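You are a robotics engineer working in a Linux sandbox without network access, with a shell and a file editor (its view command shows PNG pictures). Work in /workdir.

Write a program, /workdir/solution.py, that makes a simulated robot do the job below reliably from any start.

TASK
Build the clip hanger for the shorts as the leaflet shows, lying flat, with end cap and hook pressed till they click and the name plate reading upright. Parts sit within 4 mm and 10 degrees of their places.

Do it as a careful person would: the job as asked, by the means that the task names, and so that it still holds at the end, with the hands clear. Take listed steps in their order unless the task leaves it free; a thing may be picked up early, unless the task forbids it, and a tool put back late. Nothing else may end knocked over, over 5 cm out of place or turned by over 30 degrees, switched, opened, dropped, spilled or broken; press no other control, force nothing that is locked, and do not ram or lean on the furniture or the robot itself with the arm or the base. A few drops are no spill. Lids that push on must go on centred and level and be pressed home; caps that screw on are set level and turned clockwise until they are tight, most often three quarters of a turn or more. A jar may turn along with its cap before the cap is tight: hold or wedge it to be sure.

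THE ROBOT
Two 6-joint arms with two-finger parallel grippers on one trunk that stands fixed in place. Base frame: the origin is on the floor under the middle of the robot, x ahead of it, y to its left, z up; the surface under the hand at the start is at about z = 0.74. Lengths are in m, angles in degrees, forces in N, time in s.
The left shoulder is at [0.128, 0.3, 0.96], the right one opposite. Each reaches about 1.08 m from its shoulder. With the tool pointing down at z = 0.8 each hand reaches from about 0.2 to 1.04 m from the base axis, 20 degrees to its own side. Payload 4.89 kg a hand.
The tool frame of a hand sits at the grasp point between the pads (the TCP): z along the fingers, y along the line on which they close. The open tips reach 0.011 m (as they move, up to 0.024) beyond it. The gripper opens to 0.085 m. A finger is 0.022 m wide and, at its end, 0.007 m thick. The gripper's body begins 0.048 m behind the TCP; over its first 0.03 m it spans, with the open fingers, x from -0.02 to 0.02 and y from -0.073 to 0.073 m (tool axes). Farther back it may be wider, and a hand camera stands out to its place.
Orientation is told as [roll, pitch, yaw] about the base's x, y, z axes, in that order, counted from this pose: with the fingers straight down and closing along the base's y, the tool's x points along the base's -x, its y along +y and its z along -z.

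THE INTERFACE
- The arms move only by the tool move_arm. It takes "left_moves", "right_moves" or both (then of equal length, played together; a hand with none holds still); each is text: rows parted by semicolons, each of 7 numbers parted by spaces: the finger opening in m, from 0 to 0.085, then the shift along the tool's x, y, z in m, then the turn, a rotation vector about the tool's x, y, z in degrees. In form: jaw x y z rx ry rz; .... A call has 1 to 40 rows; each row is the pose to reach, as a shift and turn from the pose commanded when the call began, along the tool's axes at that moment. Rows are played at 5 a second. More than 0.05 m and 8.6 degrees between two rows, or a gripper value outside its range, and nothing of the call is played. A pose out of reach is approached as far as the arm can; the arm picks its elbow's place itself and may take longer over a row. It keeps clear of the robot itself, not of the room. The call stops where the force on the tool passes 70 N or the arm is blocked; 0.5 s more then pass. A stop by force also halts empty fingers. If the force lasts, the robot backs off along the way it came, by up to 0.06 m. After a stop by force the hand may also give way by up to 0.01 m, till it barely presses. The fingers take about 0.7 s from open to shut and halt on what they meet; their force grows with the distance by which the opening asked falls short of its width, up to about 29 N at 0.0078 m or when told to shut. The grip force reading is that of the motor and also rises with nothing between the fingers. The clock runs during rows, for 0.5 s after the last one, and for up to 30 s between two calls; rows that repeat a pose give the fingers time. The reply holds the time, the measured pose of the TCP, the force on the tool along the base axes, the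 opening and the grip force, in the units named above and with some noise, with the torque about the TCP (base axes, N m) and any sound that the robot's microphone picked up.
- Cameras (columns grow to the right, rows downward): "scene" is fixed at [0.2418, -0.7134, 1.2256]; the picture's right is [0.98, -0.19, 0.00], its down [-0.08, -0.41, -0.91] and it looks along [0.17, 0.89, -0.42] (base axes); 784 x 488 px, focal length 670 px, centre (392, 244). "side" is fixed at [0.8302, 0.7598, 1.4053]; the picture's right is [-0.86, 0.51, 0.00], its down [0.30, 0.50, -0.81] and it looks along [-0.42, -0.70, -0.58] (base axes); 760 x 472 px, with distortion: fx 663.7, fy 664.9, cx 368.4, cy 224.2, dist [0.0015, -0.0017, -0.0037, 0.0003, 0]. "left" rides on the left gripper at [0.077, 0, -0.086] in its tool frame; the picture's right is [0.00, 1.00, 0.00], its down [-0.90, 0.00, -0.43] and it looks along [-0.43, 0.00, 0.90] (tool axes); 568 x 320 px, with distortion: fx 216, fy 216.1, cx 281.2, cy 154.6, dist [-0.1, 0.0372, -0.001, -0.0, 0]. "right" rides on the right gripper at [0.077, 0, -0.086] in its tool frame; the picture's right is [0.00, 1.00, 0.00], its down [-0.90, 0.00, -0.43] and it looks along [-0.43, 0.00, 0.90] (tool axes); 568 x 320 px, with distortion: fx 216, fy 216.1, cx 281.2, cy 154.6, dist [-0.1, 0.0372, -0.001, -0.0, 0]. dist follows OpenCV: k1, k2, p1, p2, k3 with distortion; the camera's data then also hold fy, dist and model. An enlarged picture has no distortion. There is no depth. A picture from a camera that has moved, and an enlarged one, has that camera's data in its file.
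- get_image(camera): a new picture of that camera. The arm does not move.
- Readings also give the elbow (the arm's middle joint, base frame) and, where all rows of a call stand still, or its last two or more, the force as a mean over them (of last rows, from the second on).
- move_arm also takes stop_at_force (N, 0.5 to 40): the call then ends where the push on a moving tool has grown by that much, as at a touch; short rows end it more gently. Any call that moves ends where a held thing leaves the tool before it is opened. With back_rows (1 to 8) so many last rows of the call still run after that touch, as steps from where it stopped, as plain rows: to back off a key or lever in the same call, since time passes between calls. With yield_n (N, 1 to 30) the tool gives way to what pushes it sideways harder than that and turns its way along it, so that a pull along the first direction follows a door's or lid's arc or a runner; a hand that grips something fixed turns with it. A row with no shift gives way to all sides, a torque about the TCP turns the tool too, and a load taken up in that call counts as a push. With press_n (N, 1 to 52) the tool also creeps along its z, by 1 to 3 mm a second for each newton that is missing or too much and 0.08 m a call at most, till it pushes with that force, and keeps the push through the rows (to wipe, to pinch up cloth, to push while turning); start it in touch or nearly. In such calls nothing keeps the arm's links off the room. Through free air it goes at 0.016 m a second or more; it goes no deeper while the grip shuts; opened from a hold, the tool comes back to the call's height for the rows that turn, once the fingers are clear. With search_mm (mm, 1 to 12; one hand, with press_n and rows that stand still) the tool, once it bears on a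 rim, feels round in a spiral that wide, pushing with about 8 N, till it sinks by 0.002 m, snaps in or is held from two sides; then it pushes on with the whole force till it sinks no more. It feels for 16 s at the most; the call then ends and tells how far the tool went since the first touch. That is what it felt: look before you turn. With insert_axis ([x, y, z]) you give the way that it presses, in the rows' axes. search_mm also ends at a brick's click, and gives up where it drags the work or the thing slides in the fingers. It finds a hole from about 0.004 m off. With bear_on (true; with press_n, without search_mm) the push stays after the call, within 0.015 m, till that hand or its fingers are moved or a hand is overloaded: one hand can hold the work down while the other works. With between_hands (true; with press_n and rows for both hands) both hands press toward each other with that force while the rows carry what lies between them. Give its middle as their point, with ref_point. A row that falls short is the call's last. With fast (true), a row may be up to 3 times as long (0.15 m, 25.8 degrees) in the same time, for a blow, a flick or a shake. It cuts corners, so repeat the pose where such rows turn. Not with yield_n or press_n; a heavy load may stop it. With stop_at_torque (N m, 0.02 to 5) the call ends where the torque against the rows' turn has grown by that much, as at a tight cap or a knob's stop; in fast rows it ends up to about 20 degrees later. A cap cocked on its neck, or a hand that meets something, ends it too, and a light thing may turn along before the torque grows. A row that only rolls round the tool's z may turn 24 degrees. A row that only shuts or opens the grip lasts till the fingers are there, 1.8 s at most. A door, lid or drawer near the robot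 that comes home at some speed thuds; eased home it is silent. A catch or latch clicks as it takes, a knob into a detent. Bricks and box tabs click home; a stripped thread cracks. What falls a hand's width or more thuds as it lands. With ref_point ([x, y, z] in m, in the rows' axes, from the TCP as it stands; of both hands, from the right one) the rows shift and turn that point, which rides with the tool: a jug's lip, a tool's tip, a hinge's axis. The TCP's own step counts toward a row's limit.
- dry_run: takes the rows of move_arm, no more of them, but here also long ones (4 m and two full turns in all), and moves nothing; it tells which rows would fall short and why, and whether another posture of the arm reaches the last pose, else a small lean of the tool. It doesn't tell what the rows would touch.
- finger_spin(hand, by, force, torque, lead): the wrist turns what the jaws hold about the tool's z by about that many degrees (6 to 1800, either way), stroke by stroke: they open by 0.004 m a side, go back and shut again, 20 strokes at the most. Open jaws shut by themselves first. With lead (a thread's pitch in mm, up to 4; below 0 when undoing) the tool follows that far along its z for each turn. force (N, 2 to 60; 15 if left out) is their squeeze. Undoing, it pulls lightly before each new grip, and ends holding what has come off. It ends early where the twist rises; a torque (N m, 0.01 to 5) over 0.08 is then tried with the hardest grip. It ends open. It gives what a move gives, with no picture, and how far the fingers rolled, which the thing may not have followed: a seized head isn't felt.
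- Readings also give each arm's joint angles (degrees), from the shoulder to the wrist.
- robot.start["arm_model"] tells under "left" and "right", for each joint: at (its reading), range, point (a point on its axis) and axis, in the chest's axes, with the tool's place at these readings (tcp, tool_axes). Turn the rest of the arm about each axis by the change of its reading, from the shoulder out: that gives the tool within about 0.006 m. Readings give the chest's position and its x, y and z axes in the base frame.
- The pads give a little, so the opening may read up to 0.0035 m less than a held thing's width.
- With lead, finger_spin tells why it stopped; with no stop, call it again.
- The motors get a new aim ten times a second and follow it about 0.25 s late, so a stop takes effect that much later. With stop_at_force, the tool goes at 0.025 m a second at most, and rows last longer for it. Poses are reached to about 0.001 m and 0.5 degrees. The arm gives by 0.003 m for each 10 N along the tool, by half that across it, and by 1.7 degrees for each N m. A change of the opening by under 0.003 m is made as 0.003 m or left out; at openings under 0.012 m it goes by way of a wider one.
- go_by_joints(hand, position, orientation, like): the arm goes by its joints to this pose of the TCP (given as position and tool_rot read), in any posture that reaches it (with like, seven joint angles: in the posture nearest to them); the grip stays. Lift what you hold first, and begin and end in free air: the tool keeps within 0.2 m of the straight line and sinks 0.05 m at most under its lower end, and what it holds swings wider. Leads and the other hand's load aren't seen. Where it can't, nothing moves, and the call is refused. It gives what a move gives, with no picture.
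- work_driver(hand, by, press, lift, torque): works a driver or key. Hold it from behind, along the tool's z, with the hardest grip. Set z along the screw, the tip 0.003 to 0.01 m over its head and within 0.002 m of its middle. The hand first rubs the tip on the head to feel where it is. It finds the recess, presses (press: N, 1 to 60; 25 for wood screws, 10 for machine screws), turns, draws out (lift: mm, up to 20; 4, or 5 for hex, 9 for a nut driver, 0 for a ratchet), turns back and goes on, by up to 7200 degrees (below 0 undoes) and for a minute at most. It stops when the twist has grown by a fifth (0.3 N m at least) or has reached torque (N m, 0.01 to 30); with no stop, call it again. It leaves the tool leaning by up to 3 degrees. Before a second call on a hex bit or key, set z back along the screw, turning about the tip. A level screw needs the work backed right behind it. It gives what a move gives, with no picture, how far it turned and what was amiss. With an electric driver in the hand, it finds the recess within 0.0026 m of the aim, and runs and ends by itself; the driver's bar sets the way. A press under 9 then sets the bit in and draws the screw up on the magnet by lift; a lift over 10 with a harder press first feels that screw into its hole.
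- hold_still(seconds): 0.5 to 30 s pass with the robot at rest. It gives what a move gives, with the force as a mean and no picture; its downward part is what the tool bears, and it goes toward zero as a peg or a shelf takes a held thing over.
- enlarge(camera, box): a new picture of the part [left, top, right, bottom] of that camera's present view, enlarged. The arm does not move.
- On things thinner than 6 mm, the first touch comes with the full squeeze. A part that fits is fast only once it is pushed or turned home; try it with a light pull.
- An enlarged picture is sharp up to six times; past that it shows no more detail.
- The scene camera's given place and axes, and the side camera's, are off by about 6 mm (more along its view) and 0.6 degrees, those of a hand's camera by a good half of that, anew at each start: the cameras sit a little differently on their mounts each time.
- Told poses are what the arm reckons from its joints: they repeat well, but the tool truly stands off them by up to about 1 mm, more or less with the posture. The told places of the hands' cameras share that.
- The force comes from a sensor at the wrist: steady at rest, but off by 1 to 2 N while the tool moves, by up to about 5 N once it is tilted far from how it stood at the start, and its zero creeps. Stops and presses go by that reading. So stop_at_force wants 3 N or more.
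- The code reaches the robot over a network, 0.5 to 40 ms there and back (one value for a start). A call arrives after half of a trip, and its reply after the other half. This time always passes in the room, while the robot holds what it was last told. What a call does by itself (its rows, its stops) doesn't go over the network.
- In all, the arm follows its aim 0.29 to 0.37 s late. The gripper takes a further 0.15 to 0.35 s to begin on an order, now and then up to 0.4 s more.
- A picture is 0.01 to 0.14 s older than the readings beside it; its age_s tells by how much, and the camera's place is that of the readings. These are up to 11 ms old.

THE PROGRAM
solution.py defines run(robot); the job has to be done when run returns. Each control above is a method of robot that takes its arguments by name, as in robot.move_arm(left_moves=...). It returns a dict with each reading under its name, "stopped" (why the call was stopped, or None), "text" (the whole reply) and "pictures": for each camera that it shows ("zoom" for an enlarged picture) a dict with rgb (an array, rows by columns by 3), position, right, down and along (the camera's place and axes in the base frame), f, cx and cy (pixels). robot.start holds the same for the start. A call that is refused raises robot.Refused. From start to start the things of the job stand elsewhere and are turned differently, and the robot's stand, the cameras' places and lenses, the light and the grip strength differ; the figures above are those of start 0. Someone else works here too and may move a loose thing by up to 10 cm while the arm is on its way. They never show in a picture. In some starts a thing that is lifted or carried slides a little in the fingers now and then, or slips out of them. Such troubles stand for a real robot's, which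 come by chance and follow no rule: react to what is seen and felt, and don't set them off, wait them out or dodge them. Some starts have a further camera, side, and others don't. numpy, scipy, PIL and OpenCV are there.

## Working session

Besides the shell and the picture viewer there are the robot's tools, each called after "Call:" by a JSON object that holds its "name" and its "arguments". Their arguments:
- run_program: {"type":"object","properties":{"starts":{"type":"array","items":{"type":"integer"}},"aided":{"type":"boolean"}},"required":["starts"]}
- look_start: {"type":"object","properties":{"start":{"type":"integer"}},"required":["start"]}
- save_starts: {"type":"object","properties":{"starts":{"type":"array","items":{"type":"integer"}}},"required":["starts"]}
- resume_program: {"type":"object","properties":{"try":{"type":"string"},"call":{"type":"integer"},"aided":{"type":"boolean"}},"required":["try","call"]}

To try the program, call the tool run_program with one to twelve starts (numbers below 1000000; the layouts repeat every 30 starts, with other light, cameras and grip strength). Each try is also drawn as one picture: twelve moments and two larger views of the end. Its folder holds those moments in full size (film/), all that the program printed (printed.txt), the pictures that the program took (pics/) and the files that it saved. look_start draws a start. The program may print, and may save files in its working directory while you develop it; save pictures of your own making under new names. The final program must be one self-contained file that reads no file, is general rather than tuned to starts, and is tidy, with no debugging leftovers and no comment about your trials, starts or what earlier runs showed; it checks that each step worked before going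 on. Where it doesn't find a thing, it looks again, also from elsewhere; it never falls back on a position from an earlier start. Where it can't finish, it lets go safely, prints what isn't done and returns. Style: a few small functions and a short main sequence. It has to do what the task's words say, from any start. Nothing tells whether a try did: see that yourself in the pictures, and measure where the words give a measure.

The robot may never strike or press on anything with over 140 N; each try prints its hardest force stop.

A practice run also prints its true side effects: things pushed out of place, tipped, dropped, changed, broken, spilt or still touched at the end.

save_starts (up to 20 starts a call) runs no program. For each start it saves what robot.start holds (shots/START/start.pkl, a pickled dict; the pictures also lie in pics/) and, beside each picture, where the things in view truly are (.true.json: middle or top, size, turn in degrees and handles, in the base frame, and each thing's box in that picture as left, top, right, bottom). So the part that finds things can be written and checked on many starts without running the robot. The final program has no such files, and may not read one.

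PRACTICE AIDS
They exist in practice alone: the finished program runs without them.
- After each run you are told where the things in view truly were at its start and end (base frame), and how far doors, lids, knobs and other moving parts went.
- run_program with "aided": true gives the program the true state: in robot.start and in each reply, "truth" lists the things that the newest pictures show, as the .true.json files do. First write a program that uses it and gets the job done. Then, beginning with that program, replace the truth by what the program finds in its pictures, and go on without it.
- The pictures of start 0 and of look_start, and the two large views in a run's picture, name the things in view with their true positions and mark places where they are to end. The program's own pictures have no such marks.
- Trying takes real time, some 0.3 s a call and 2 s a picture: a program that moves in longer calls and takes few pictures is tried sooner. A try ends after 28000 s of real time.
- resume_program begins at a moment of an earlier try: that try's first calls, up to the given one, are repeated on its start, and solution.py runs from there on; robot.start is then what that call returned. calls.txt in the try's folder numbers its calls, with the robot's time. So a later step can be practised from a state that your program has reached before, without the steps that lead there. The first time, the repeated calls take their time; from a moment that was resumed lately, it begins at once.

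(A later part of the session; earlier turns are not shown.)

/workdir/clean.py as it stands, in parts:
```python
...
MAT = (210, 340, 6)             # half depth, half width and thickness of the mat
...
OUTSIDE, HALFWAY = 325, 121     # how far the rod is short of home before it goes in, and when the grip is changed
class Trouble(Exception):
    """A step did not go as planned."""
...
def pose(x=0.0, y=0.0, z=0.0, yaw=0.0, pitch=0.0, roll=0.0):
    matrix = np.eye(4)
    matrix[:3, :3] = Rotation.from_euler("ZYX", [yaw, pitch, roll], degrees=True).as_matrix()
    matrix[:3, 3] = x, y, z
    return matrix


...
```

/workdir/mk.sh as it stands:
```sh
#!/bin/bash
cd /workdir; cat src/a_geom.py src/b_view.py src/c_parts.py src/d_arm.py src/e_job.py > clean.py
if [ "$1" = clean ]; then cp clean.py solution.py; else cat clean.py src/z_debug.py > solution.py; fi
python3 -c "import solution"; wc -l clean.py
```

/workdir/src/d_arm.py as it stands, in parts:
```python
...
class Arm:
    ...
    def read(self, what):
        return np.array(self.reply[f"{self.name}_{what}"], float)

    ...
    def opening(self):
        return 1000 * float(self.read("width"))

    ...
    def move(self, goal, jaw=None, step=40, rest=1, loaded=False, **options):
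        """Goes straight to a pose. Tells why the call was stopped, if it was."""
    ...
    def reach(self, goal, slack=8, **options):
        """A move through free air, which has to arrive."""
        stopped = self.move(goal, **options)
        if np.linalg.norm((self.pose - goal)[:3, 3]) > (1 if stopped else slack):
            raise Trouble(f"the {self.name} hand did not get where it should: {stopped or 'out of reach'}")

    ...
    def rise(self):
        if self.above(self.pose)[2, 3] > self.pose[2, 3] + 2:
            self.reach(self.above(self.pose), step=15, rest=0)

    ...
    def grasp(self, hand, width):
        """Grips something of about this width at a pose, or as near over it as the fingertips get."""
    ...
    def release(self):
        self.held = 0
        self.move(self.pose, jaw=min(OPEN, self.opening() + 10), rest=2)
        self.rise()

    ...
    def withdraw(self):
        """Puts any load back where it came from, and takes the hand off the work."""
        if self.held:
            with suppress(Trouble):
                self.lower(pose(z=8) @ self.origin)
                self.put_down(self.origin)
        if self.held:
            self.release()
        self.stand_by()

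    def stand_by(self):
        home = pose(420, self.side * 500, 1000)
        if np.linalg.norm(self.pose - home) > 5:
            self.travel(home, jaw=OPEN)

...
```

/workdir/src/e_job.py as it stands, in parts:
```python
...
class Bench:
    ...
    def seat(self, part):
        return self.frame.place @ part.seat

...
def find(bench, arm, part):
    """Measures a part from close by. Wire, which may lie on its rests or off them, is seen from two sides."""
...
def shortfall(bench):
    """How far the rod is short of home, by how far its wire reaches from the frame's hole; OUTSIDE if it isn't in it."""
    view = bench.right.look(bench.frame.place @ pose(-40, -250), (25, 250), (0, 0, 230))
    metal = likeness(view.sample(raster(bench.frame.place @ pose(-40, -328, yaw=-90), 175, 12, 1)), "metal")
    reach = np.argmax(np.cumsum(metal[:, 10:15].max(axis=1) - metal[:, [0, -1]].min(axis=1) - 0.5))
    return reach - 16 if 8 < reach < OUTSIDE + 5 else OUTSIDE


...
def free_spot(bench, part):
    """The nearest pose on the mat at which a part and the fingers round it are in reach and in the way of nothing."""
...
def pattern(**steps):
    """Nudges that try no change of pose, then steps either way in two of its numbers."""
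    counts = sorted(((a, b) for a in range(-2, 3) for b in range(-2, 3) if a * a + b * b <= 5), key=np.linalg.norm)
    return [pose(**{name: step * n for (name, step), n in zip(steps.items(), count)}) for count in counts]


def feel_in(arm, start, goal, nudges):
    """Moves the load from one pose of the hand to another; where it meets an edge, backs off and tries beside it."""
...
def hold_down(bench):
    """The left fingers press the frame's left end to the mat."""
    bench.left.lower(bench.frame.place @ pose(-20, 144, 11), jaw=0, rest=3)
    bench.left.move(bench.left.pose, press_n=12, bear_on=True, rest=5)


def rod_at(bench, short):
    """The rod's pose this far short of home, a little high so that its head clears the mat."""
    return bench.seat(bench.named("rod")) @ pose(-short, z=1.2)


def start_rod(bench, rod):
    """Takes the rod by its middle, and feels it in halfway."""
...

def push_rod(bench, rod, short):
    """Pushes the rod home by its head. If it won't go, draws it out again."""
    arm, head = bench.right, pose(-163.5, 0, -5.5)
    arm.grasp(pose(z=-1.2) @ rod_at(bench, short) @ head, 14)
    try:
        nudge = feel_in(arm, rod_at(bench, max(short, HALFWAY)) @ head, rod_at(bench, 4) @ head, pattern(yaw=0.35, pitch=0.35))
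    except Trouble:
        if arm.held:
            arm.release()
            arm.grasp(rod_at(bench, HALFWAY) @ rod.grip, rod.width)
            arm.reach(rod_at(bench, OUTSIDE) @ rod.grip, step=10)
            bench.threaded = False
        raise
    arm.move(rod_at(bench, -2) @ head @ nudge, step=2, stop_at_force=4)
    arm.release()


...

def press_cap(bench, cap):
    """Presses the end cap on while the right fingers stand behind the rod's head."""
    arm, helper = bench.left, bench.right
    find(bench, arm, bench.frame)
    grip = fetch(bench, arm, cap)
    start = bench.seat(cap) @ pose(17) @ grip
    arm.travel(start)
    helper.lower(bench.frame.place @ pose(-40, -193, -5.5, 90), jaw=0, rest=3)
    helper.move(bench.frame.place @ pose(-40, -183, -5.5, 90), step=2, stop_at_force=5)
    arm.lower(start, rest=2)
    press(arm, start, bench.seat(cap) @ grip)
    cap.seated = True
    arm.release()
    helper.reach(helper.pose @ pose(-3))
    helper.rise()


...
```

```bash
cd /workdir; awk '/^thread/{c++} c>=1' runs/036_start189/debug.txt | grep -v "survey [a-z]" | cut -c1-230 | awk '/^press_cap/{exit} {print}' | head -90
```

```text
thread rod t=242/216
  find frame (right) pic 34 sc 0.96 ag 1.00 [439.2 -19.  753.1   0.   -0.    0. ] 0.83 | true [440. -20. 754.] yaw -90.0 tilt 90 z [746. 762.] | seat err 
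  find sleeve (right) pic 35 sc 0.87 ag 1.00 [399.4 -18.3 753.1  90.    0.    0. ] 0.95 | true [400. -20. 754.] yaw -180.0 tilt 90 z [746. 762.] | seat err [ 0.7 -0.1  0. ]
  find right clip (right) pic 36 sc 0.97 ag 0.83 [ 390.2 -142.2  753.1   -0.4    0.    -0. ] 0.97 | true [ 390. -143.  754.] yaw -90.0 tilt 0 z [746. 762.] | seat err [ 0.8 -0.2 -0.5]
  find left clip (right) pic 37 sc 0.96 ag 0.73 [389.7 103.8 753.1   0.   -0.   -0. ] 0.97 | true [390. 103. 754.] yaw -90.0 tilt 0 z [746. 762.] | seat err [ 0.6 -0.2 -0. ]
  find rod (right) pic 38 sc 0.75 ag 0.92 [261.9 -39.1 758.1  90.1   0.    0. ] 0.82 [262.  -38.9 758.6  90.   -0.1   0.1] 0.88 | true [262. -40. 759.] yaw -180.0 tilt 90 z [752. 766.] | seat err 
      t267 right [262.  -86.1 752.6  90.1   0.    0. ] err [-0.53 -0.05  0.86  0.04 -0.1  -0.1 ] F [-0.2  0.   0.1] T [ 0.01 -0.03  0.01] w 21.7  
      t270 right [262.  -86.1 752.6  90.1   0.    0. ] err [-0.53 -0.05  0.76  0.04 -0.1  -0.1 ] F [-0.2 -0.2  0. ] T [ 0.04 -0.02  0.  ] w 5.5  
      t278 left [419.1 125.  775.8   0.   -0.    0. ] err [ 0.48  0.46 -0.12 -0.05  0.    0.1 ] F [0.5 0.9 0.6] T [-0.11  0.07  0.01] w 0.0  
      t280 left [419.1 125.  764.1   0.   -0.    0. ] err [ 0.48  0.46 -0.54 -0.05  0.    0.1 ] F [ 0.2 -0.3  0. ] T [0.05 0.02 0.03] w 0.0  
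      t282 left [419.3 125.1 764.    0.   -0.    0. ] err [ 0.23  0.02 -2.18 -0.03 -0.    0.07] F [-3.2  2.3 13.9] T [0.   0.09 0.02] w 0.0  
      t285 right [ 399.6 -395.1  748.4   90.    -0.    -0. ] err [ 0.37  0.34 -0.1   0.05  0.   -0.3 ] F [-0.4  0.  -0.4] T [-0.02 -0.07  0.02] w 5.5  
      t291 right [ 399.4 -280.6  749.1   90.1   -0.    -0. ] err [-0.02 -0.42  0.24  0.04 -0.   -0.06] F [-0.6 -0.8 -1.9] T [-0.1  -0.09  0.02] w 5.5  
Looking again: the right hand lost its load
survey  t=304/300
thread rod t=318/313
  find frame (right) pic 44 sc 0.94 ag 1.00 [439.5 -19.4 753.1   0.   -0.   -0. ] 0.88 | true [440. -20. 754.] yaw -90.0 tilt 90 z [746. 762.] | seat err 
  shortfall pic 45 211 true 211.04199757261236
      t339 left [419.4 124.6 775.8   0.   -0.   -0. ] err [-0.61 -0.01  0.08  0.06  0.1   0.1 ] F [ 1.1  0.2 -0.1] T [-0.03  0.17  0.02] w 0.0  
      t341 left [419.4 124.6 764.1   0.   -0.   -0. ] err [0.03 0.49 0.16 0.06 0.   0.1 ] F [0.1 0.3 1.3] T [-0.02 -0.01  0.01] w 0.0  
      t342 left [419.4 124.7 764.2   0.1  -0.    0. ] err [ 0.22  0.44 -2.39  0.04  0.    0.07] F [-2.2  2.  12. ] T [-0.03  0.12  0.02] w 0.0  
      t348 right [ 399.7 -397.5  747.6   90.     0.    -0. ] err [-0.18 -0.04 -0.14 -0.04  0.1  -0.1 ] F [-0.2 -0.2  0.4] T [ 0.03 -0.03  0.02] w 23.9  
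      t350 right [ 399.7 -397.5  747.6   90.     0.    -0. ] err [-0.02  0.24 -0.04 -0.04 -0.3   0.1 ] F [-0.3  0.2  0.7] T [ 0.02 -0.03  0.02] w 13.1  
      t353 right [ 399.6 -190.5  748.8   90.     0.    -0. ] err [-182.06   -0.47    0.66   -0.04   -0.2     0.1 ] F [-0.5  0.3  0.2] T [ 0.05 -0.11 -0.02] w 12.7  stopped in row 7 (right hand): the force on the tool changed by as
   AUDIT t357 right [ 399.6 -190.5  748.8   89.7    0.    -0. ] err [-180.1   -0.9    1.8    0.2   -0.1   -0.2] F [-1.   3.5  6.2] T [ 0.25 -0.08 -0.05] {'step': 5, 'stop_at_force': 5} feel_in/feel_in | 't: 356.6\nleft_position: [
      t357 right [ 399.6 -190.5  748.8   89.7    0.    -0. ] err [-180.1    -0.9     1.76    0.21   -0.1    -0.2 ] F [-1.   3.5  6.2] T [ 0.25 -0.08 -0.05] w 12.0  stopped in row 3 (right hand): the force on the tool changed by as
   AUDIT t358 right [ 399.5 -373.6  750.6   89.9   -0.1   -0.2] err [-0.6 -0.1  0.3  0.   0.1  0. ] F [0.  3.3 5.8] T [ 0.13 -0.04 -0.01] {} feel_in/reach | 't: 357.7\nleft_position: [0.4197, 0.1251, 0.7858]\nleft_tool_rot: [0.0, 
   AUDIT t359 right [ 399.7 -373.8  748.8   90.    -0.3   -0. ] err [-0.7 -0.1  2.  -0.   0.1  0.2] F [-3.1  2.5 12. ] T [0.15 0.05 0.01] {} feel_in/reach | 't: 358.8\nleft_position: [0.4197, 0.1251, 0.7858]\nleft_tool_rot: [0.0, 
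Looking again: the right hand lost its load
      t365 right [ 401.  -374.   775.1   90.    -0.3    0.2] err [-0.45  1.34 -5.14 -0.1   0.3  -0.1 ] F [-0.4  0.5 -0.8] T [-0.07 -0.07  0.  ] w 0.0  stopped in row 2 (right hand): the held thing left the tool; the comma
survey  t=365/364
thread rod t=382/377
  find frame (right) pic 50 sc 0.94 ag 1.00 [439.9 -19.5 753.1   0.   -0.   -0. ] 0.95 | true [440. -20. 754.] yaw -90.0 tilt 90 z [746. 762.] | seat err 
  shortfall pic 51 191 true 190.00705613520608
      t405 left [419.8 124.5 775.8   0.   -0.   -0. ] err [-0.46 -0.01 -0.32  0.08 -0.2   0.  ] F [ 0.2 -0.3  0.7] T [0.04 0.04 0.01] w 0.0  
      t406 left [419.8 124.5 764.1   0.   -0.   -0. ] err [ 0.04 -0.01  0.66  0.08 -0.2   0.  ] F [ 0.1 -0.3  0.3] T [0.04 0.   0.01] w 0.0  
      t408 left [419.9 124.5 764.3   0.   -0.1  -0. ] err [ 0.18  0.19 -2.54  0.06 -0.04  0.  ] F [-1.5  1.9 11.9] T [-0.01  0.26  0.03] w 0.0  
      t414 right [ 400.  -377.5  747.6   90.     0.    -0. ] err [-0.11  0.07  0.06 -0.12 -0.   -0.1 ] F [-0.1 -0.1  0.3] T [ 0.02 -0.01  0.01] w 24.3  
      t416 right [ 400.  -377.5  747.6   90.     0.    -0. ] err [-0.11  0.17  0.16 -0.12 -0.   -0.1 ] F [-0.1 -0.2  0.2] T [ 0.02 -0.02 -0.01] w 13.7  
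      t418 right [ 400.  -190.5  748.8   90.     0.    -0. ] err [-183.17    0.47    0.36   -0.12   -0.1    -0.1 ] F [-0.1  0.   0.6] T [ 0.11 -0.02  0.  ] w 12.7  stopped in row 3 (right hand): the force on the tool changed by as
   AUDIT t421 right [ 400.  -190.5  748.8   89.7    0.    -0. ] err [-181.5   -1.3    1.1    0.2   -0.    -0.1] F [-1.3  2.4  5.8] T [ 0.04 -0.06  0.03] {'step': 5, 'stop_at_force': 5} feel_in/feel_in | 't: 421.2\nleft_position: [
      t421 right [ 400.  -190.5  748.8   89.7    0.    -0. ] err [-181.5    -1.34    1.06    0.23   -0.     -0.1 ] F [-1.3  2.4  5.8] T [ 0.04 -0.06  0.03] w 12.3  stopped in row 3 (right hand): the force on the tool changed by as
   AUDIT t422 right [ 400.2 -375.   749.9   89.9    0.    -0.1] err [ 0.5  0.4  0.  -0.  -0.3 -0.1] F [-0.1  3.9  6.1] T [ 0.1  -0.14  0.  ] {} feel_in/reach | 't: 422.3\nleft_position: [0.4201, 0.1246, 0.7858]\nleft_tool_rot: [0.
   AUDIT t423 right [ 400.  -374.8  748.8   90.    -0.3   -0. ] err [ 0.1 -0.1  1.1 -0.   0.   0.2] F [-2.9  2.6  9.5] T [ 0.19 -0.04  0.07] {} feel_in/reach | 't: 423.4\nleft_position: [0.4201, 0.1246, 0.7859]\nleft_tool_rot: [0.
   AUDIT t424 right [ 400.  -190.5  748.8   90.    -0.3   -0. ] err [-183.7   -0.8    2.3   -0.1    0.2    0.2] F [-1.   2.5  5.5] T [ 0.01 -0.04  0.02] {'step': 5, 'stop_at_force': 5} feel_in/feel_in | 't: 424.4\nleft_position: [
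      t424 right [ 400.  -190.5  748.8   90.    -0.3   -0. ] err [-183.65   -0.81    2.28   -0.12    0.25    0.2 ] F [-1.   2.5  5.5] T [ 0.01 -0.04  0.02] w 12.3  stopped in row 2 (right hand): the force on the tool changed by as
   AUDIT t426 right [ 400.8 -377.2  750.    89.9   -0.1    0.2] err [ 0.9  0.4 -0.2  0.  -0.2 -0.1] F [-0.3  5.9  9. ] T [ 0.21 -0.02 -0.01] {} feel_in/reach | 't: 425.5\nleft_position: [0.4201, 0.1246, 0.7859]\nleft_tool_rot: [-0
   AUDIT t427 right [ 400.  -376.9  748.8   90.     0.4   -0. ] err [ 0.2 -0.3  1.  -0.1 -0.5  0. ] F [ 1.4  5.1 11.5] T [ 0.28 -0.1  -0.03] {} feel_in/reach | 't: 426.6\nleft_position: [0.4201, 0.1246, 0.7859]\nleft_tool_rot: [-0
      t428 right [ 400.  -190.5  748.8   90.     0.4   -0. ] err [-185.83   -0.16    0.22   -0.12   -0.55    0.3 ] F [-0.5  1.1  1.3] T [-0.03 -0.09 -0.03] w 12.0  stopped in row 2 (right hand): the force on the tool changed by as
   AUDIT t430 right [ 400.  -379.1  748.8   90.4    0.    -0. ] err [-0.1 -0.2  1.5 -0.2 -0.1 -0.3] F [0.8 4.4 6.6] T [ 0.12 -0.08 -0.15] {} feel_in/reach | 't: 429.8\nleft_position: [0.4201, 0.1245, 0.7859]\nleft_tool_rot: [0.0, 
   AUDIT t431 right [ 400.  -190.5  748.8   90.4    0.    -0. ] err [-187.9    1.     1.9   -0.3   -0.    -0.4] F [0.7 3.5 4.1] T [ 0.06 -0.09 -0.05] {'step': 5, 'stop_at_force': 5} feel_in/feel_in | 't: 430.8\nleft_position: [0.4
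      t431 right [ 400.  -190.5  748.8   90.4    0.    -0. ] err [-187.9     0.99    1.86   -0.27   -0.     -0.4 ] F [0.7 3.5 4.1] T [ 0.06 -0.09 -0.05] w 12.0  stopped in row 2 (right hand): the force on the tool changed by as mu
   AUDIT t432 right [ 400.2 -381.4  750.7   90.1    0.    -0.4] err [ 0.7 -0.3 -0.2  0.1 -0.2  0.1] F [-0.5  5.3  6.7] T [ 0.15 -0.02 -0.03] {} feel_in/reach | 't: 431.9\nleft_position: [0.4201, 0.1245, 0.7859]\nleft_tool_rot: [-0
   AUDIT t433 right [ 400.  -381.2  748.8   89.7   -0.3   -0. ] err [ 0.1 -0.4  1.7  0.5  0.  -0.1] F [-0.3  4.3 12.1] T [ 0.16 -0.08 -0.02] {} feel_in/reach | 't: 432.9\nleft_position: [0.4201, 0.1245, 0.7859]\nleft_tool_rot: [-0
Looking again: the right hand lost its load
      t434 left [420.  124.7 775.8   0.1  -0.1   0. ] err [  0.22  -0.3  -13.92   0.    -0.1   -0.  ] F [ 0.4 -0.2  1.4] T [0.01 0.02 0.02] w 0.0  stopped in row 1 (right hand): the force on the tool passed its limit 
survey  t=439/434
thread rod t=452/448
  find frame (right) pic 56 sc 0.95 ag 1.00 [440.  -19.6 753.1  -0.   -0.   -0. ] 0.94 | true [440. -20. 754.] yaw -90.0 tilt 90 z [746. 762.] | seat err 
  shortfall pic 57 195 true 194.91788809627022
      t475 left [420.  124.4 775.8  -0.   -0.   -0. ] err [-0.4   0.    0.38  0.12  0.   -0.2 ] F [ 0.4  0.4 -0.1] T [-0.07  0.05  0.01] w 0.0  
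      t476 left [420.  124.4 764.1  -0.   -0.   -0. ] err [-0.3   0.   -0.04  0.12  0.   -0.2 ] F [0.2 1.1 0. ] T [-0.15  0.03  0.02] w 0.0  
      t478 left [419.9 124.4 764.1   0.   -0.   -0.1] err [ 0.19 -0.05 -2.33  0.08 -0.   -0.04] F [-2.4  2.6 12.2] T [-0.09  0.11  0.05] w 0.0  
      t484 right [ 399.8 -381.6  747.6   90.     0.    -0. ] err [-0.46 -0.15  0.66  0.02  0.1  -0.2 ] F [-0.1 -0.3  0.6] T [ 0.04 -0.02  0.  ] w 23.9  
      t485 right [ 399.8 -381.6  747.6   90.     0.    -0. ] err [-0.35  0.13 -0.54  0.02 -0.4   0.  ] F [ 0.1 -0.7  0.8] T [ 0.1  -0.01 -0.03] w 14.1  
      t488 right [ 399.9 -190.6  748.8   90.     0.    -0. ] err [-182.72   -0.16   -0.04    0.12   -0.      0.  ] F [-0.2 -0.6  0. ] T [ 0.   -0.04 -0.01] w 13.7  stopped in row 4 (right hand): the force on the tool changed by as
      t491 right [ 399.9 -190.6  748.8   89.6    0.    -0. ] err [-182.45   -1.48   -0.14   -0.03    0.1     0.  ] F [-0.2 -1.2  0.2] T [-0.02 -0.02  0.02] w 14.1  stopped in row 3 (right hand): the force on the tool changed by as
      t494 right [ 399.9 -190.6  748.8   90.    -0.3   -0. ] err [-182.19    0.12    0.87    0.02    0.05    0.2 ] F [ 0.2 -1.7  0.1] T [ 0.05 -0.03 -0.03] w 14.1  stopped in row 3 (right hand): the force on the tool changed by as
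      t498 right [ 399.9 -190.6  748.8   90.     0.4   -0. ] err [-182.18    0.01   -1.05    0.02    0.05   -0.3 ] F [ 0.4 -1.3 -0.2] T [ 0.03 -0.01 -0.04] w 14.1  stopped in row 3 (right hand): the force on the tool changed by as
      t501 right [ 399.9 -190.6  748.8   90.3    0.    -0. ] err [-181.81    1.05   -0.24   -0.33   -0.      0.  ] F [-0.3 -0.8 -0.4] T [ 0.05 -0.07  0.  ] w 14.1  stopped in row 3 (right hand): the force on the tool changed by as
      t504 right [ 399.9 -190.6  748.8   89.6   -0.3   -0. ] err [-181.55   -0.49    1.47   -0.13    0.45    0.2 ] F [-0.3 -1.  -0.8] T [ 0.03 -0.05  0.01] w 14.1  stopped in row 3 (right hand): the force on the tool changed by as
      t508 right [ 399.9 -190.6  748.8   89.6    0.4   -0. ] err [-181.45   -1.61   -0.95    0.17   -0.25   -0.1 ] F [ 0.1 -1.1 -0.5] T [ 0.   -0.05  0.  ] w 14.1  stopped in row 3 (right hand): the force on the tool changed by as
      t511 right [ 399.9 -190.6  748.8   90.3   -0.3   -0. ] err [-181.41    1.39    0.67   -0.23    0.35    0.1 ] F [ 0.1 -0.9 -0.5] T [ 0.01 -0.06 -0.05] w 14.1  stopped in row 3 (right hand): the force on the tool changed by as
      t514 right [ 399.9 -190.6  748.8   90.3    0.4   -0. ] err [-181.38    1.24   -1.05    0.07    0.05   -0.  ] F [ 0.1 -0.7 -0.6] T [-0.01 -0.07 -0.07] w 14.1  stopped in row 3 (right hand): the force on the tool changed by as
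      t518 right [ 399.9 -190.6  748.8   89.3    0.    -0. ] err [-181.22   -1.96   -0.34    0.12   -0.2    -0.2 ] F [ 0.  -1.3 -0.5] T [ 0.   -0.05  0.  ] w 14.1  stopped in row 3 (right hand): the force on the tool changed by as
      t521 right [ 399.9 -190.6  748.8   90.    -0.7   -0. ] err [-181.23   -0.26    1.77   -0.08    0.5    -0.  ] F [ 0.2 -1.4 -0.4] T [ 0.01 -0.05 -0.02] w 14.1  stopped in row 3 (right hand): the force on the tool changed by as
      t524 right [ 399.9 -190.6  748.8   90.     0.7   -0. ] err [-181.09   -0.16   -1.75   -0.08   -0.5     0.  ] F [-0.2 -1.  -0.8] T [-0.02 -0.07 -0.01] w 14.1  stopped in row 3 (right hand): the force on the tool changed by as
      t527 right [ 399.9 -190.6  748.8   90.7    0.    -0. ] err [-181.07    2.33   -0.24   -0.08    0.4     0.2 ] F [ 0.1 -1.5 -0.4] T [ 0.05 -0.07 -0.06] w 14.1  stopped in row 3 (right hand): the force on the tool changed by as
      t531 right [ 399.9 -190.6  748.8   89.3   -0.3   -0. ] err [-180.77   -2.49    1.16    0.32    0.05    0.2 ] F [-0.4 -1.4 -0.3] T [ 0.02 -0.08  0.  ] w 14.1  stopped in row 3 (right hand): the force on the tool changed by as
      t534 right [ 399.9 -190.6  748.8   89.3    0.4   -0. ] err [-180.71   -2.1    -0.85   -0.08   -0.35   -0.3 ] F [ 0.  -1.  -0.3] T [-0.04 -0.02  0.06] w 14.1  stopped in row 3 (right hand): the force on the tool changed by as
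      t537 right [ 399.9 -190.6  748.8   89.6   -0.7   -0. ] err [-180.79   -1.13    2.77   -0.13    0.7     0.1 ] F [-0.4 -1.4 -0.7] T [ 0.03 -0.07  0.03] w 14.1  stopped in row 3 (right hand): the force on the tool changed by as
      t541 right [ 399.9 -190.6  748.8   89.6    0.7   -0. ] err [-180.87   -0.52   -2.05   -0.13   -0.3     0.1 ] F [-0.1 -1.2 -0.5] T [-0.01 -0.05  0.  ] w 14.1  stopped in row 3 (right hand): the force on the tool changed by as
      t544 right [ 399.9 -190.6  748.8   90.3   -0.7   -0. ] err [-180.54    0.94    1.76   -0.03    0.3    -0.  ] F [-0.3 -2.1 -0.2] T [-0.03 -0.1  -0.02] w 14.1  stopped in row 3 (right hand): the force on the tool changed by as
      t554 right [ 399.9 -190.6  748.8   90.3    0.7   -0. ] err [-0.29  0.76  1.16  0.07 -0.3  -0.1 ] F [ 0.4 -2.   0.4] T [ 0.12 -0.08 -0.21] w 14.1  
      t556 right [ 399.9 -184.6  748.8   90.3    0.7   -0. ] err [ 0.15  0.05  0.86  0.17 -0.4  -0.1 ] F [ 0.3 -1.3 -0.2] T [ 0.11 -0.07 -0.17] w 14.1  
  shortfall pic 58 1 true -0.08210152236766635
```

```bash
cd /workdir; awk '/^thread/{c++} c>=1' runs/036_start186/debug.txt | grep -v "survey [a-ln-qs-z]" | cut -c1-250 | awk '/^press_cap/{exit} {print}' | grep -v "left \[" | head -50; echo; grep -n "cube\|Looking" runs/036_start182/debug.txt | cut -c1-220; ls runs/036_start182/film
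```

```text
thread rod t=252/226
  find frame (right) pic 34 sc 0.96 ag 1.00 [490.  -69.5 754.    0.   -0.   -0. ] 0.96 | true [490. -70. 754.] yaw -90.0 tilt 90 z [746. 762.] | seat err 
  find sleeve (right) pic 35 sc 0.87 ag 1.00 [449.7 -69.  754.   90.   -0.    0. ] 0.95 | true [450. -70. 754.] yaw 179.0 tilt 90 z [746. 762.] | seat err [0.6 0.3 0. ]
  find right clip (right) pic 36 sc 0.98 ag 0.78 [ 440.8 -192.   754.     0.1   -0.    -0. ] 0.97 | true [ 440. -192.  754.] yaw -90.0 tilt 0 z [746. 762.] | seat err [0.8 0.5 0.1]
  find left clip (right) pic 37 sc 0.96 ag 0.70 [440.7  52.8 754.   -0.   -0.   -0. ] 0.97 | true [440.  53. 754.] yaw -90.0 tilt 0 z [746. 762.] | seat err [ 0.8 -0.6 -0. ]
  find rod (right) pic 38 sc 0.87 ag 0.90 [312.  -89.7 759.   90.1   0.    0. ] 0.93 [312.  -89.3 759.3  90.1   0.1   0.1] 0.93 | true [312. -90. 759.] yaw -180.0 tilt 90 z [752. 766.] | seat err 
      t277 right [ 312.  -136.7  753.5   90.1    0.     0. ] err [ 0.14 -0.02 -0.01 -0.05  0.2   0.1 ] F [0.3 0.3 0.1] T [-0.05  0.06 -0.02] w 21.6  
      t278 right [ 312.  -136.7  753.5   90.1    0.     0. ] err [ 0.14 -0.02 -0.01 -0.05  0.2   0.1 ] F [0.2 0.4 0. ] T [-0.06  0.04 -0.01] w 5.6  
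      t294 right [ 450.1 -444.9  748.5   90.     0.    -0. ] err [-0.25  0.16 -0.2  -0.02 -0.1   0.1 ] F [ 0.5  0.2 -0.6] T [-0.08  0.08 -0.01] w 5.6  
Looking again: the right hand lost its load
survey  t=308/304
   survey rod 0.65 [ 448. -356.   90.]
thread rod t=322/317
  find frame (right) pic 44 sc 0.94 ag 1.00 [490.1 -69.6 754.   -0.   -0.   -0. ] 0.97 | true [490. -70. 754.] yaw -90.0 tilt 90 z [746. 762.] | seat err 
  shortfall pic 45 325 true 323.94448420173757
  find sleeve (right) pic 46 sc 0.88 ag 1.00 [450.2 -70.1 754.   90.1   0.    0. ] 0.95 | true [450. -70. 754.] yaw -87.0 tilt 90 z [746. 762.] | seat err [-0.5 -0.1  0.1]
  find right clip (right) pic 47 sc 0.90 ag 0.78 [ 440.8 -191.8  754.     0.    -0.    -0. ] 0.97 | true [ 440. -193.  754.] yaw -90.0 tilt 0 z [746. 762.] | seat err [0.7 0.8 0.1]
  find left clip (right) pic 48 sc 0.96 ag 0.71 [440.3  53.1 754.   -0.   -0.   -0. ] 0.97 | true [440.  53. 754.] yaw -90.0 tilt 0 z [746. 762.] | seat err [ 0.2 -0.3 -0. ]
  find rod (right) pic 49 sc 0.45 ag 0.73 [ 448.1 -358.8  759.    89.9   -0.     0. ] 0.30 [ 450.4 -362.3  750.1   89.8   -0.6    0.1] 0.65 | true [ 450. -397.  749.] yaw -96.0 tilt 89 z [740. 758.] | seat err 
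      t364 right [ 450.2 -409.3  744.1   89.8   -0.6    0.1] err [-0.3  -0.62  2.11  0.08  0.27 -0.04] F [0.5 0.  0.5] T [0.   0.12 0.01] w 22.0  stopped in row 8 (right hand): the force on the tool changed by as muc
      t367 right [ 450.9 -409.6  746.2   89.9   -0.3    0.1] err [ 0.   0.   0.2 -0.  -0.   0. ] F [1.3 0.1 0.9] T [0.01 0.18 0.01] w 5.6  
      t380 right [ 449.9 -445.4  750.8   90.     0.    -0. ] err [ 0.07  0.47  0.68 -0.07  0.2  -0.1 ] F [ 0.7  0.2 -1. ] T [-0.02  0.09  0.01] w 5.6  
      t391 right [ 450.  -241.4  752.    90.     0.    -0. ] err [ 0.23  0.51 -0.32 -0.07 -0.2   0.  ] F [ 1.1 -0.9 -1.5] T [-0.02  0.11 -0.02] w 5.6  
      t397 right [ 450.  -357.6  748.5   90.     0.    -0. ] err [-0.26 -0.84  0.29 -0.07 -0.2   0.  ] F [0.6 0.1 0.2] T [-0.02  0.09  0.01] w 23.9  
      t399 right [ 450.  -357.6  748.5   90.     0.    -0. ] err [-0.33 -0.56  0.39  0.03  0.2   0.2 ] F [ 0.4 -0.1  0.2] T [-0.03  0.13  0.07] w 5.6  
Looking again: the right hand missed its grip
survey  t=409/406
   survey rod 0.43 [ 450.  -226.    88.7]
thread rod t=423/418
  find frame (right) pic 55 sc 0.95 ag 1.00 [490.3 -69.9 754.   -0.   -0.   -0. ] 0.96 | true [490. -70. 754.] yaw -90.0 tilt 90 z [746. 762.] | seat err 
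  shortfall pic 56 158 true 155.6361800964658
      t454 right [ 450.3 -394.9  748.5   90.     0.    -0. ] err [ 0.11  0.16  0.39  0.   -0.1   0.1 ] F [0.5 0.4 0.4] T [-0.05  0.07  0.  ] w 24.4  
      t456 right [ 450.3 -394.9  748.5   90.     0.    -0. ] err [ 0.11  0.31  0.49  0.   -0.1   0.  ] F [0.9 0.2 0.3] T [-0.05  0.12 -0.01] w 14.0  
      t464 right [ 450.3 -240.9  749.7   90.     0.    -0. ] err [-0.18  0.02 -0.61  0.    0.1   0.  ] F [ 0.2 -0.7  0.1] T [ 0.03  0.02 -0.01] w 14.0  
      t466 right [ 450.3 -234.9  749.7   90.     0.    -0. ] err [-3.82  0.22 -0.71  0.    0.2   0.  ] F [ 1.1 -1.4 -0.2] T [-0.02  0.07 -0.03] w 14.0  stopped in row 5 (right hand): the force on the tool changed by as muc
  shortfall pic 57 0 true -0.363819790741187

12:   survey cube 0.65 [ 458.8 -210.1   90.2]
37:lay_aside cube t=145/174
38:  find cube (right) pic 26 sc 0.94 ag 1.00 [ 460.5 -209.8  754.3   90.2   -0.     0. ] 1.00 | true [ 460. -210.  754.] yaw -90.0 tilt 90 z [746. 762.] | seat err 
41:Looking again: the right hand lost its load
48:   survey cube 0.78 [ 526.8 -217.9   90.2]
49:   survey cube 0.00 [ 454.5 -215.9    0.2]
73:Looking again: the rod is not home
81:   survey cube 0.79 [ 526.8 -217.9   90.2]
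111:set_in cube t=439/436
113:  find cube (right) pic 50 sc 0.92 ag 1.00 [ 526.8 -217.4  754.3   85.9   -0.    -0. ] 1.00 | true [ 526. -218.  754.] yaw -4.0 tilt 90 z [746. 762.] | seat err 
116:Looking again: the right hand lost its load
121:   survey cube 0.85 [ 524.8 -235.9   90.2]
122:   survey cube 0.09 [ 526.  -229.4  -94.1]
123:set_in cube t=478/473
125:  find cube (right) pic 57 sc 0.85 ag 1.00 TIPPED [ 525.  -236.2  754.3   86.2   -0.    -0. ] 1.00 | true [ 525. -237.  754.] yaw -4.0 tilt 0 z [746. 762.] | seat err 
126:lay_aside cube t=497/473
127:  find cube (right) pic 59 sc 0.87 ag 1.00 TIPPED [ 525.4 -236.4  754.3   86.2   -0.    -0. ] 1.00 | true [ 525. -237.  754.] yaw -4.0 tilt 0 z [746. 762.] | seat err 
131:  find cube (right) pic 61 sc 0.94 ag 1.00 [ 519.  -240.1  754.3   90.2   -0.    -0. ] 1.00 | true [ 519. -240.  754.] yaw -128.0 tilt 90 z [746. 762.] | seat err 
136:  find cube (right) pic 63 sc 0.88 ag 1.00 [550.4  27.8 754.3  90.8   0.   -0. ] 1.00 | true [550.  27. 754.] yaw 57.0 tilt 90 z [746. 762.] | seat err [0.5 0.1 0.4]
139:  find cube (left) pic 66 sc 0.91 ag 1.00 [549.7  26.9 753.2  90.6  -0.    0. ] 1.00 | true [550.  27. 754.] yaw 57.0 tilt 90 z [746. 762.] | seat err [0.2 0.  0.4]
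00_0s.png
01_30s.png
02_58s.png
03_107s.png
04_133s.png
05_171s.png
06_212s.png
07_274s.png
08_340s.png
09_450s.png
10_559s.png
11_668s.png
```

View /workdir/runs/036_start182/film.png

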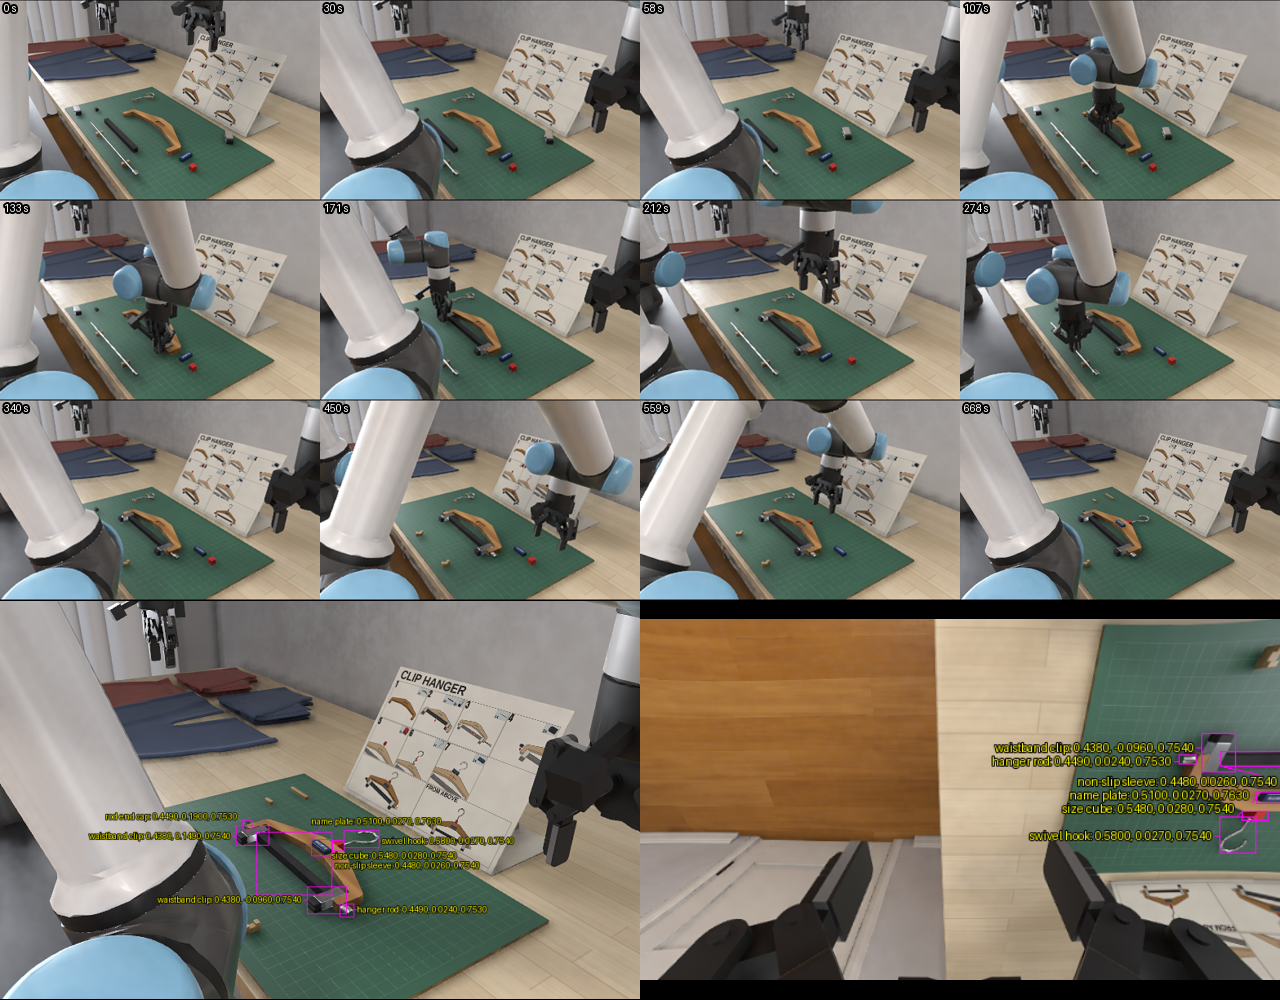

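```bash
cd /workdir; python3 - <<'E'
p='src/e_job.py'; s=open(p).read()
a=s.index("def push_rod"); b=s.index("def press_cap")
s=s[:a]+'''def draw_out(bench, rod, short):
    """Draws the rod out of the frame by its middle, to be laid on a free spot and started anew."""
    arm = bench.right
    arm.grasp(pose(z=-3) @ rod_at(bench, short) @ rod.grip, rod.width)
    arm.reach(rod_at(bench, OUTSIDE) @ rod.grip, step=10)
    bench.threaded, rod.place = False, bench.seat(rod)
    rod.place = pose(*free_spot(bench, rod), arm.mat[2, 3] + rod.rise, 90)
    arm.origin = pose(z=-6) @ rod.place @ rod.grip
    raise Trouble("the rod does not go on from where it is")


def push_rod(bench, rod, short):
    """Pushes the rod home by its head, unless that hangs over the mat's edge or the rod sticks."""
    arm, head = bench.right, pose(-163.5, 0, -5.5)
    if short > MAT[1] - 180:
        draw_out(bench, rod, short)
    arm.grasp(pose(z=-1.2) @ rod_at(bench, short) @ head, 14)
    short = max(short, HALFWAY)
    try:
        nudge = feel_in(arm, rod_at(bench, short) @ head, rod_at(bench, 4) @ head, pattern(yaw=0.35, pitch=0.35))
    except Trouble:
        if arm.held:
            arm.release()
            draw_out(bench, rod, short)
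        raise
    arm.move(rod_at(bench, -2) @ head @ nudge, step=2, stop_at_force=4)
    arm.release()


def thread(bench, rod):
    """Slides the rod in from the right, or on from where it was left, while the left hand holds the frame down."""
    find(bench, bench.right, bench.frame)
    short = shortfall(bench) if bench.threaded else OUTSIDE
    bench.threaded = short < OUTSIDE
    if bench.threaded:
        hold_down(bench)
    else:
        start_rod(bench, rod)
    push_rod(bench, rod, HALFWAY if short == OUTSIDE else short)
    bench.left.rise()
    if shortfall(bench) > 7:
        raise Trouble("the rod is not home")
    rod.seated = True


'''+s[b:]
open(p,'w').write(s)
p='src/d_arm.py'; s=open(p).read()
s=s.replace("""        if self.held:
            self.release()
        self.stand_by()""","""        if self.jaw == 0 and self.opening() > 2:
            self.release()
        self.stand_by()""")
open(p,'w').write(s)
p='src/t_rod.py'; s=open(p).read()
a=s.index("    table="); b=s.index("    for k,v")
s=s[:a]+"""    table={(577,-215):{'start_rod':0.3},(539,-333):{'start_rod':0.7},(476,-159):{'start_rod':0.12},(507,-305):{'off':45},(693,-342):{'start_rod':0.45},
           (602,-178):{'start_rod':0.2},(665,-249):{'start_rod':0.03},(352,-168):{'start_rod':0.06},(643,-174):{'start_rod':0.0},(344,-240):{'start_rod':0.55},(593,-352):{'start_rod':0.4}}
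"""+s[b:]
open(p,'w').write(s)
E
./mk.sh; cat clean.py src/z_debug.py src/t_rod.py > solution.py; python3 -c "import solution"
```

```text
936 clean.py
```

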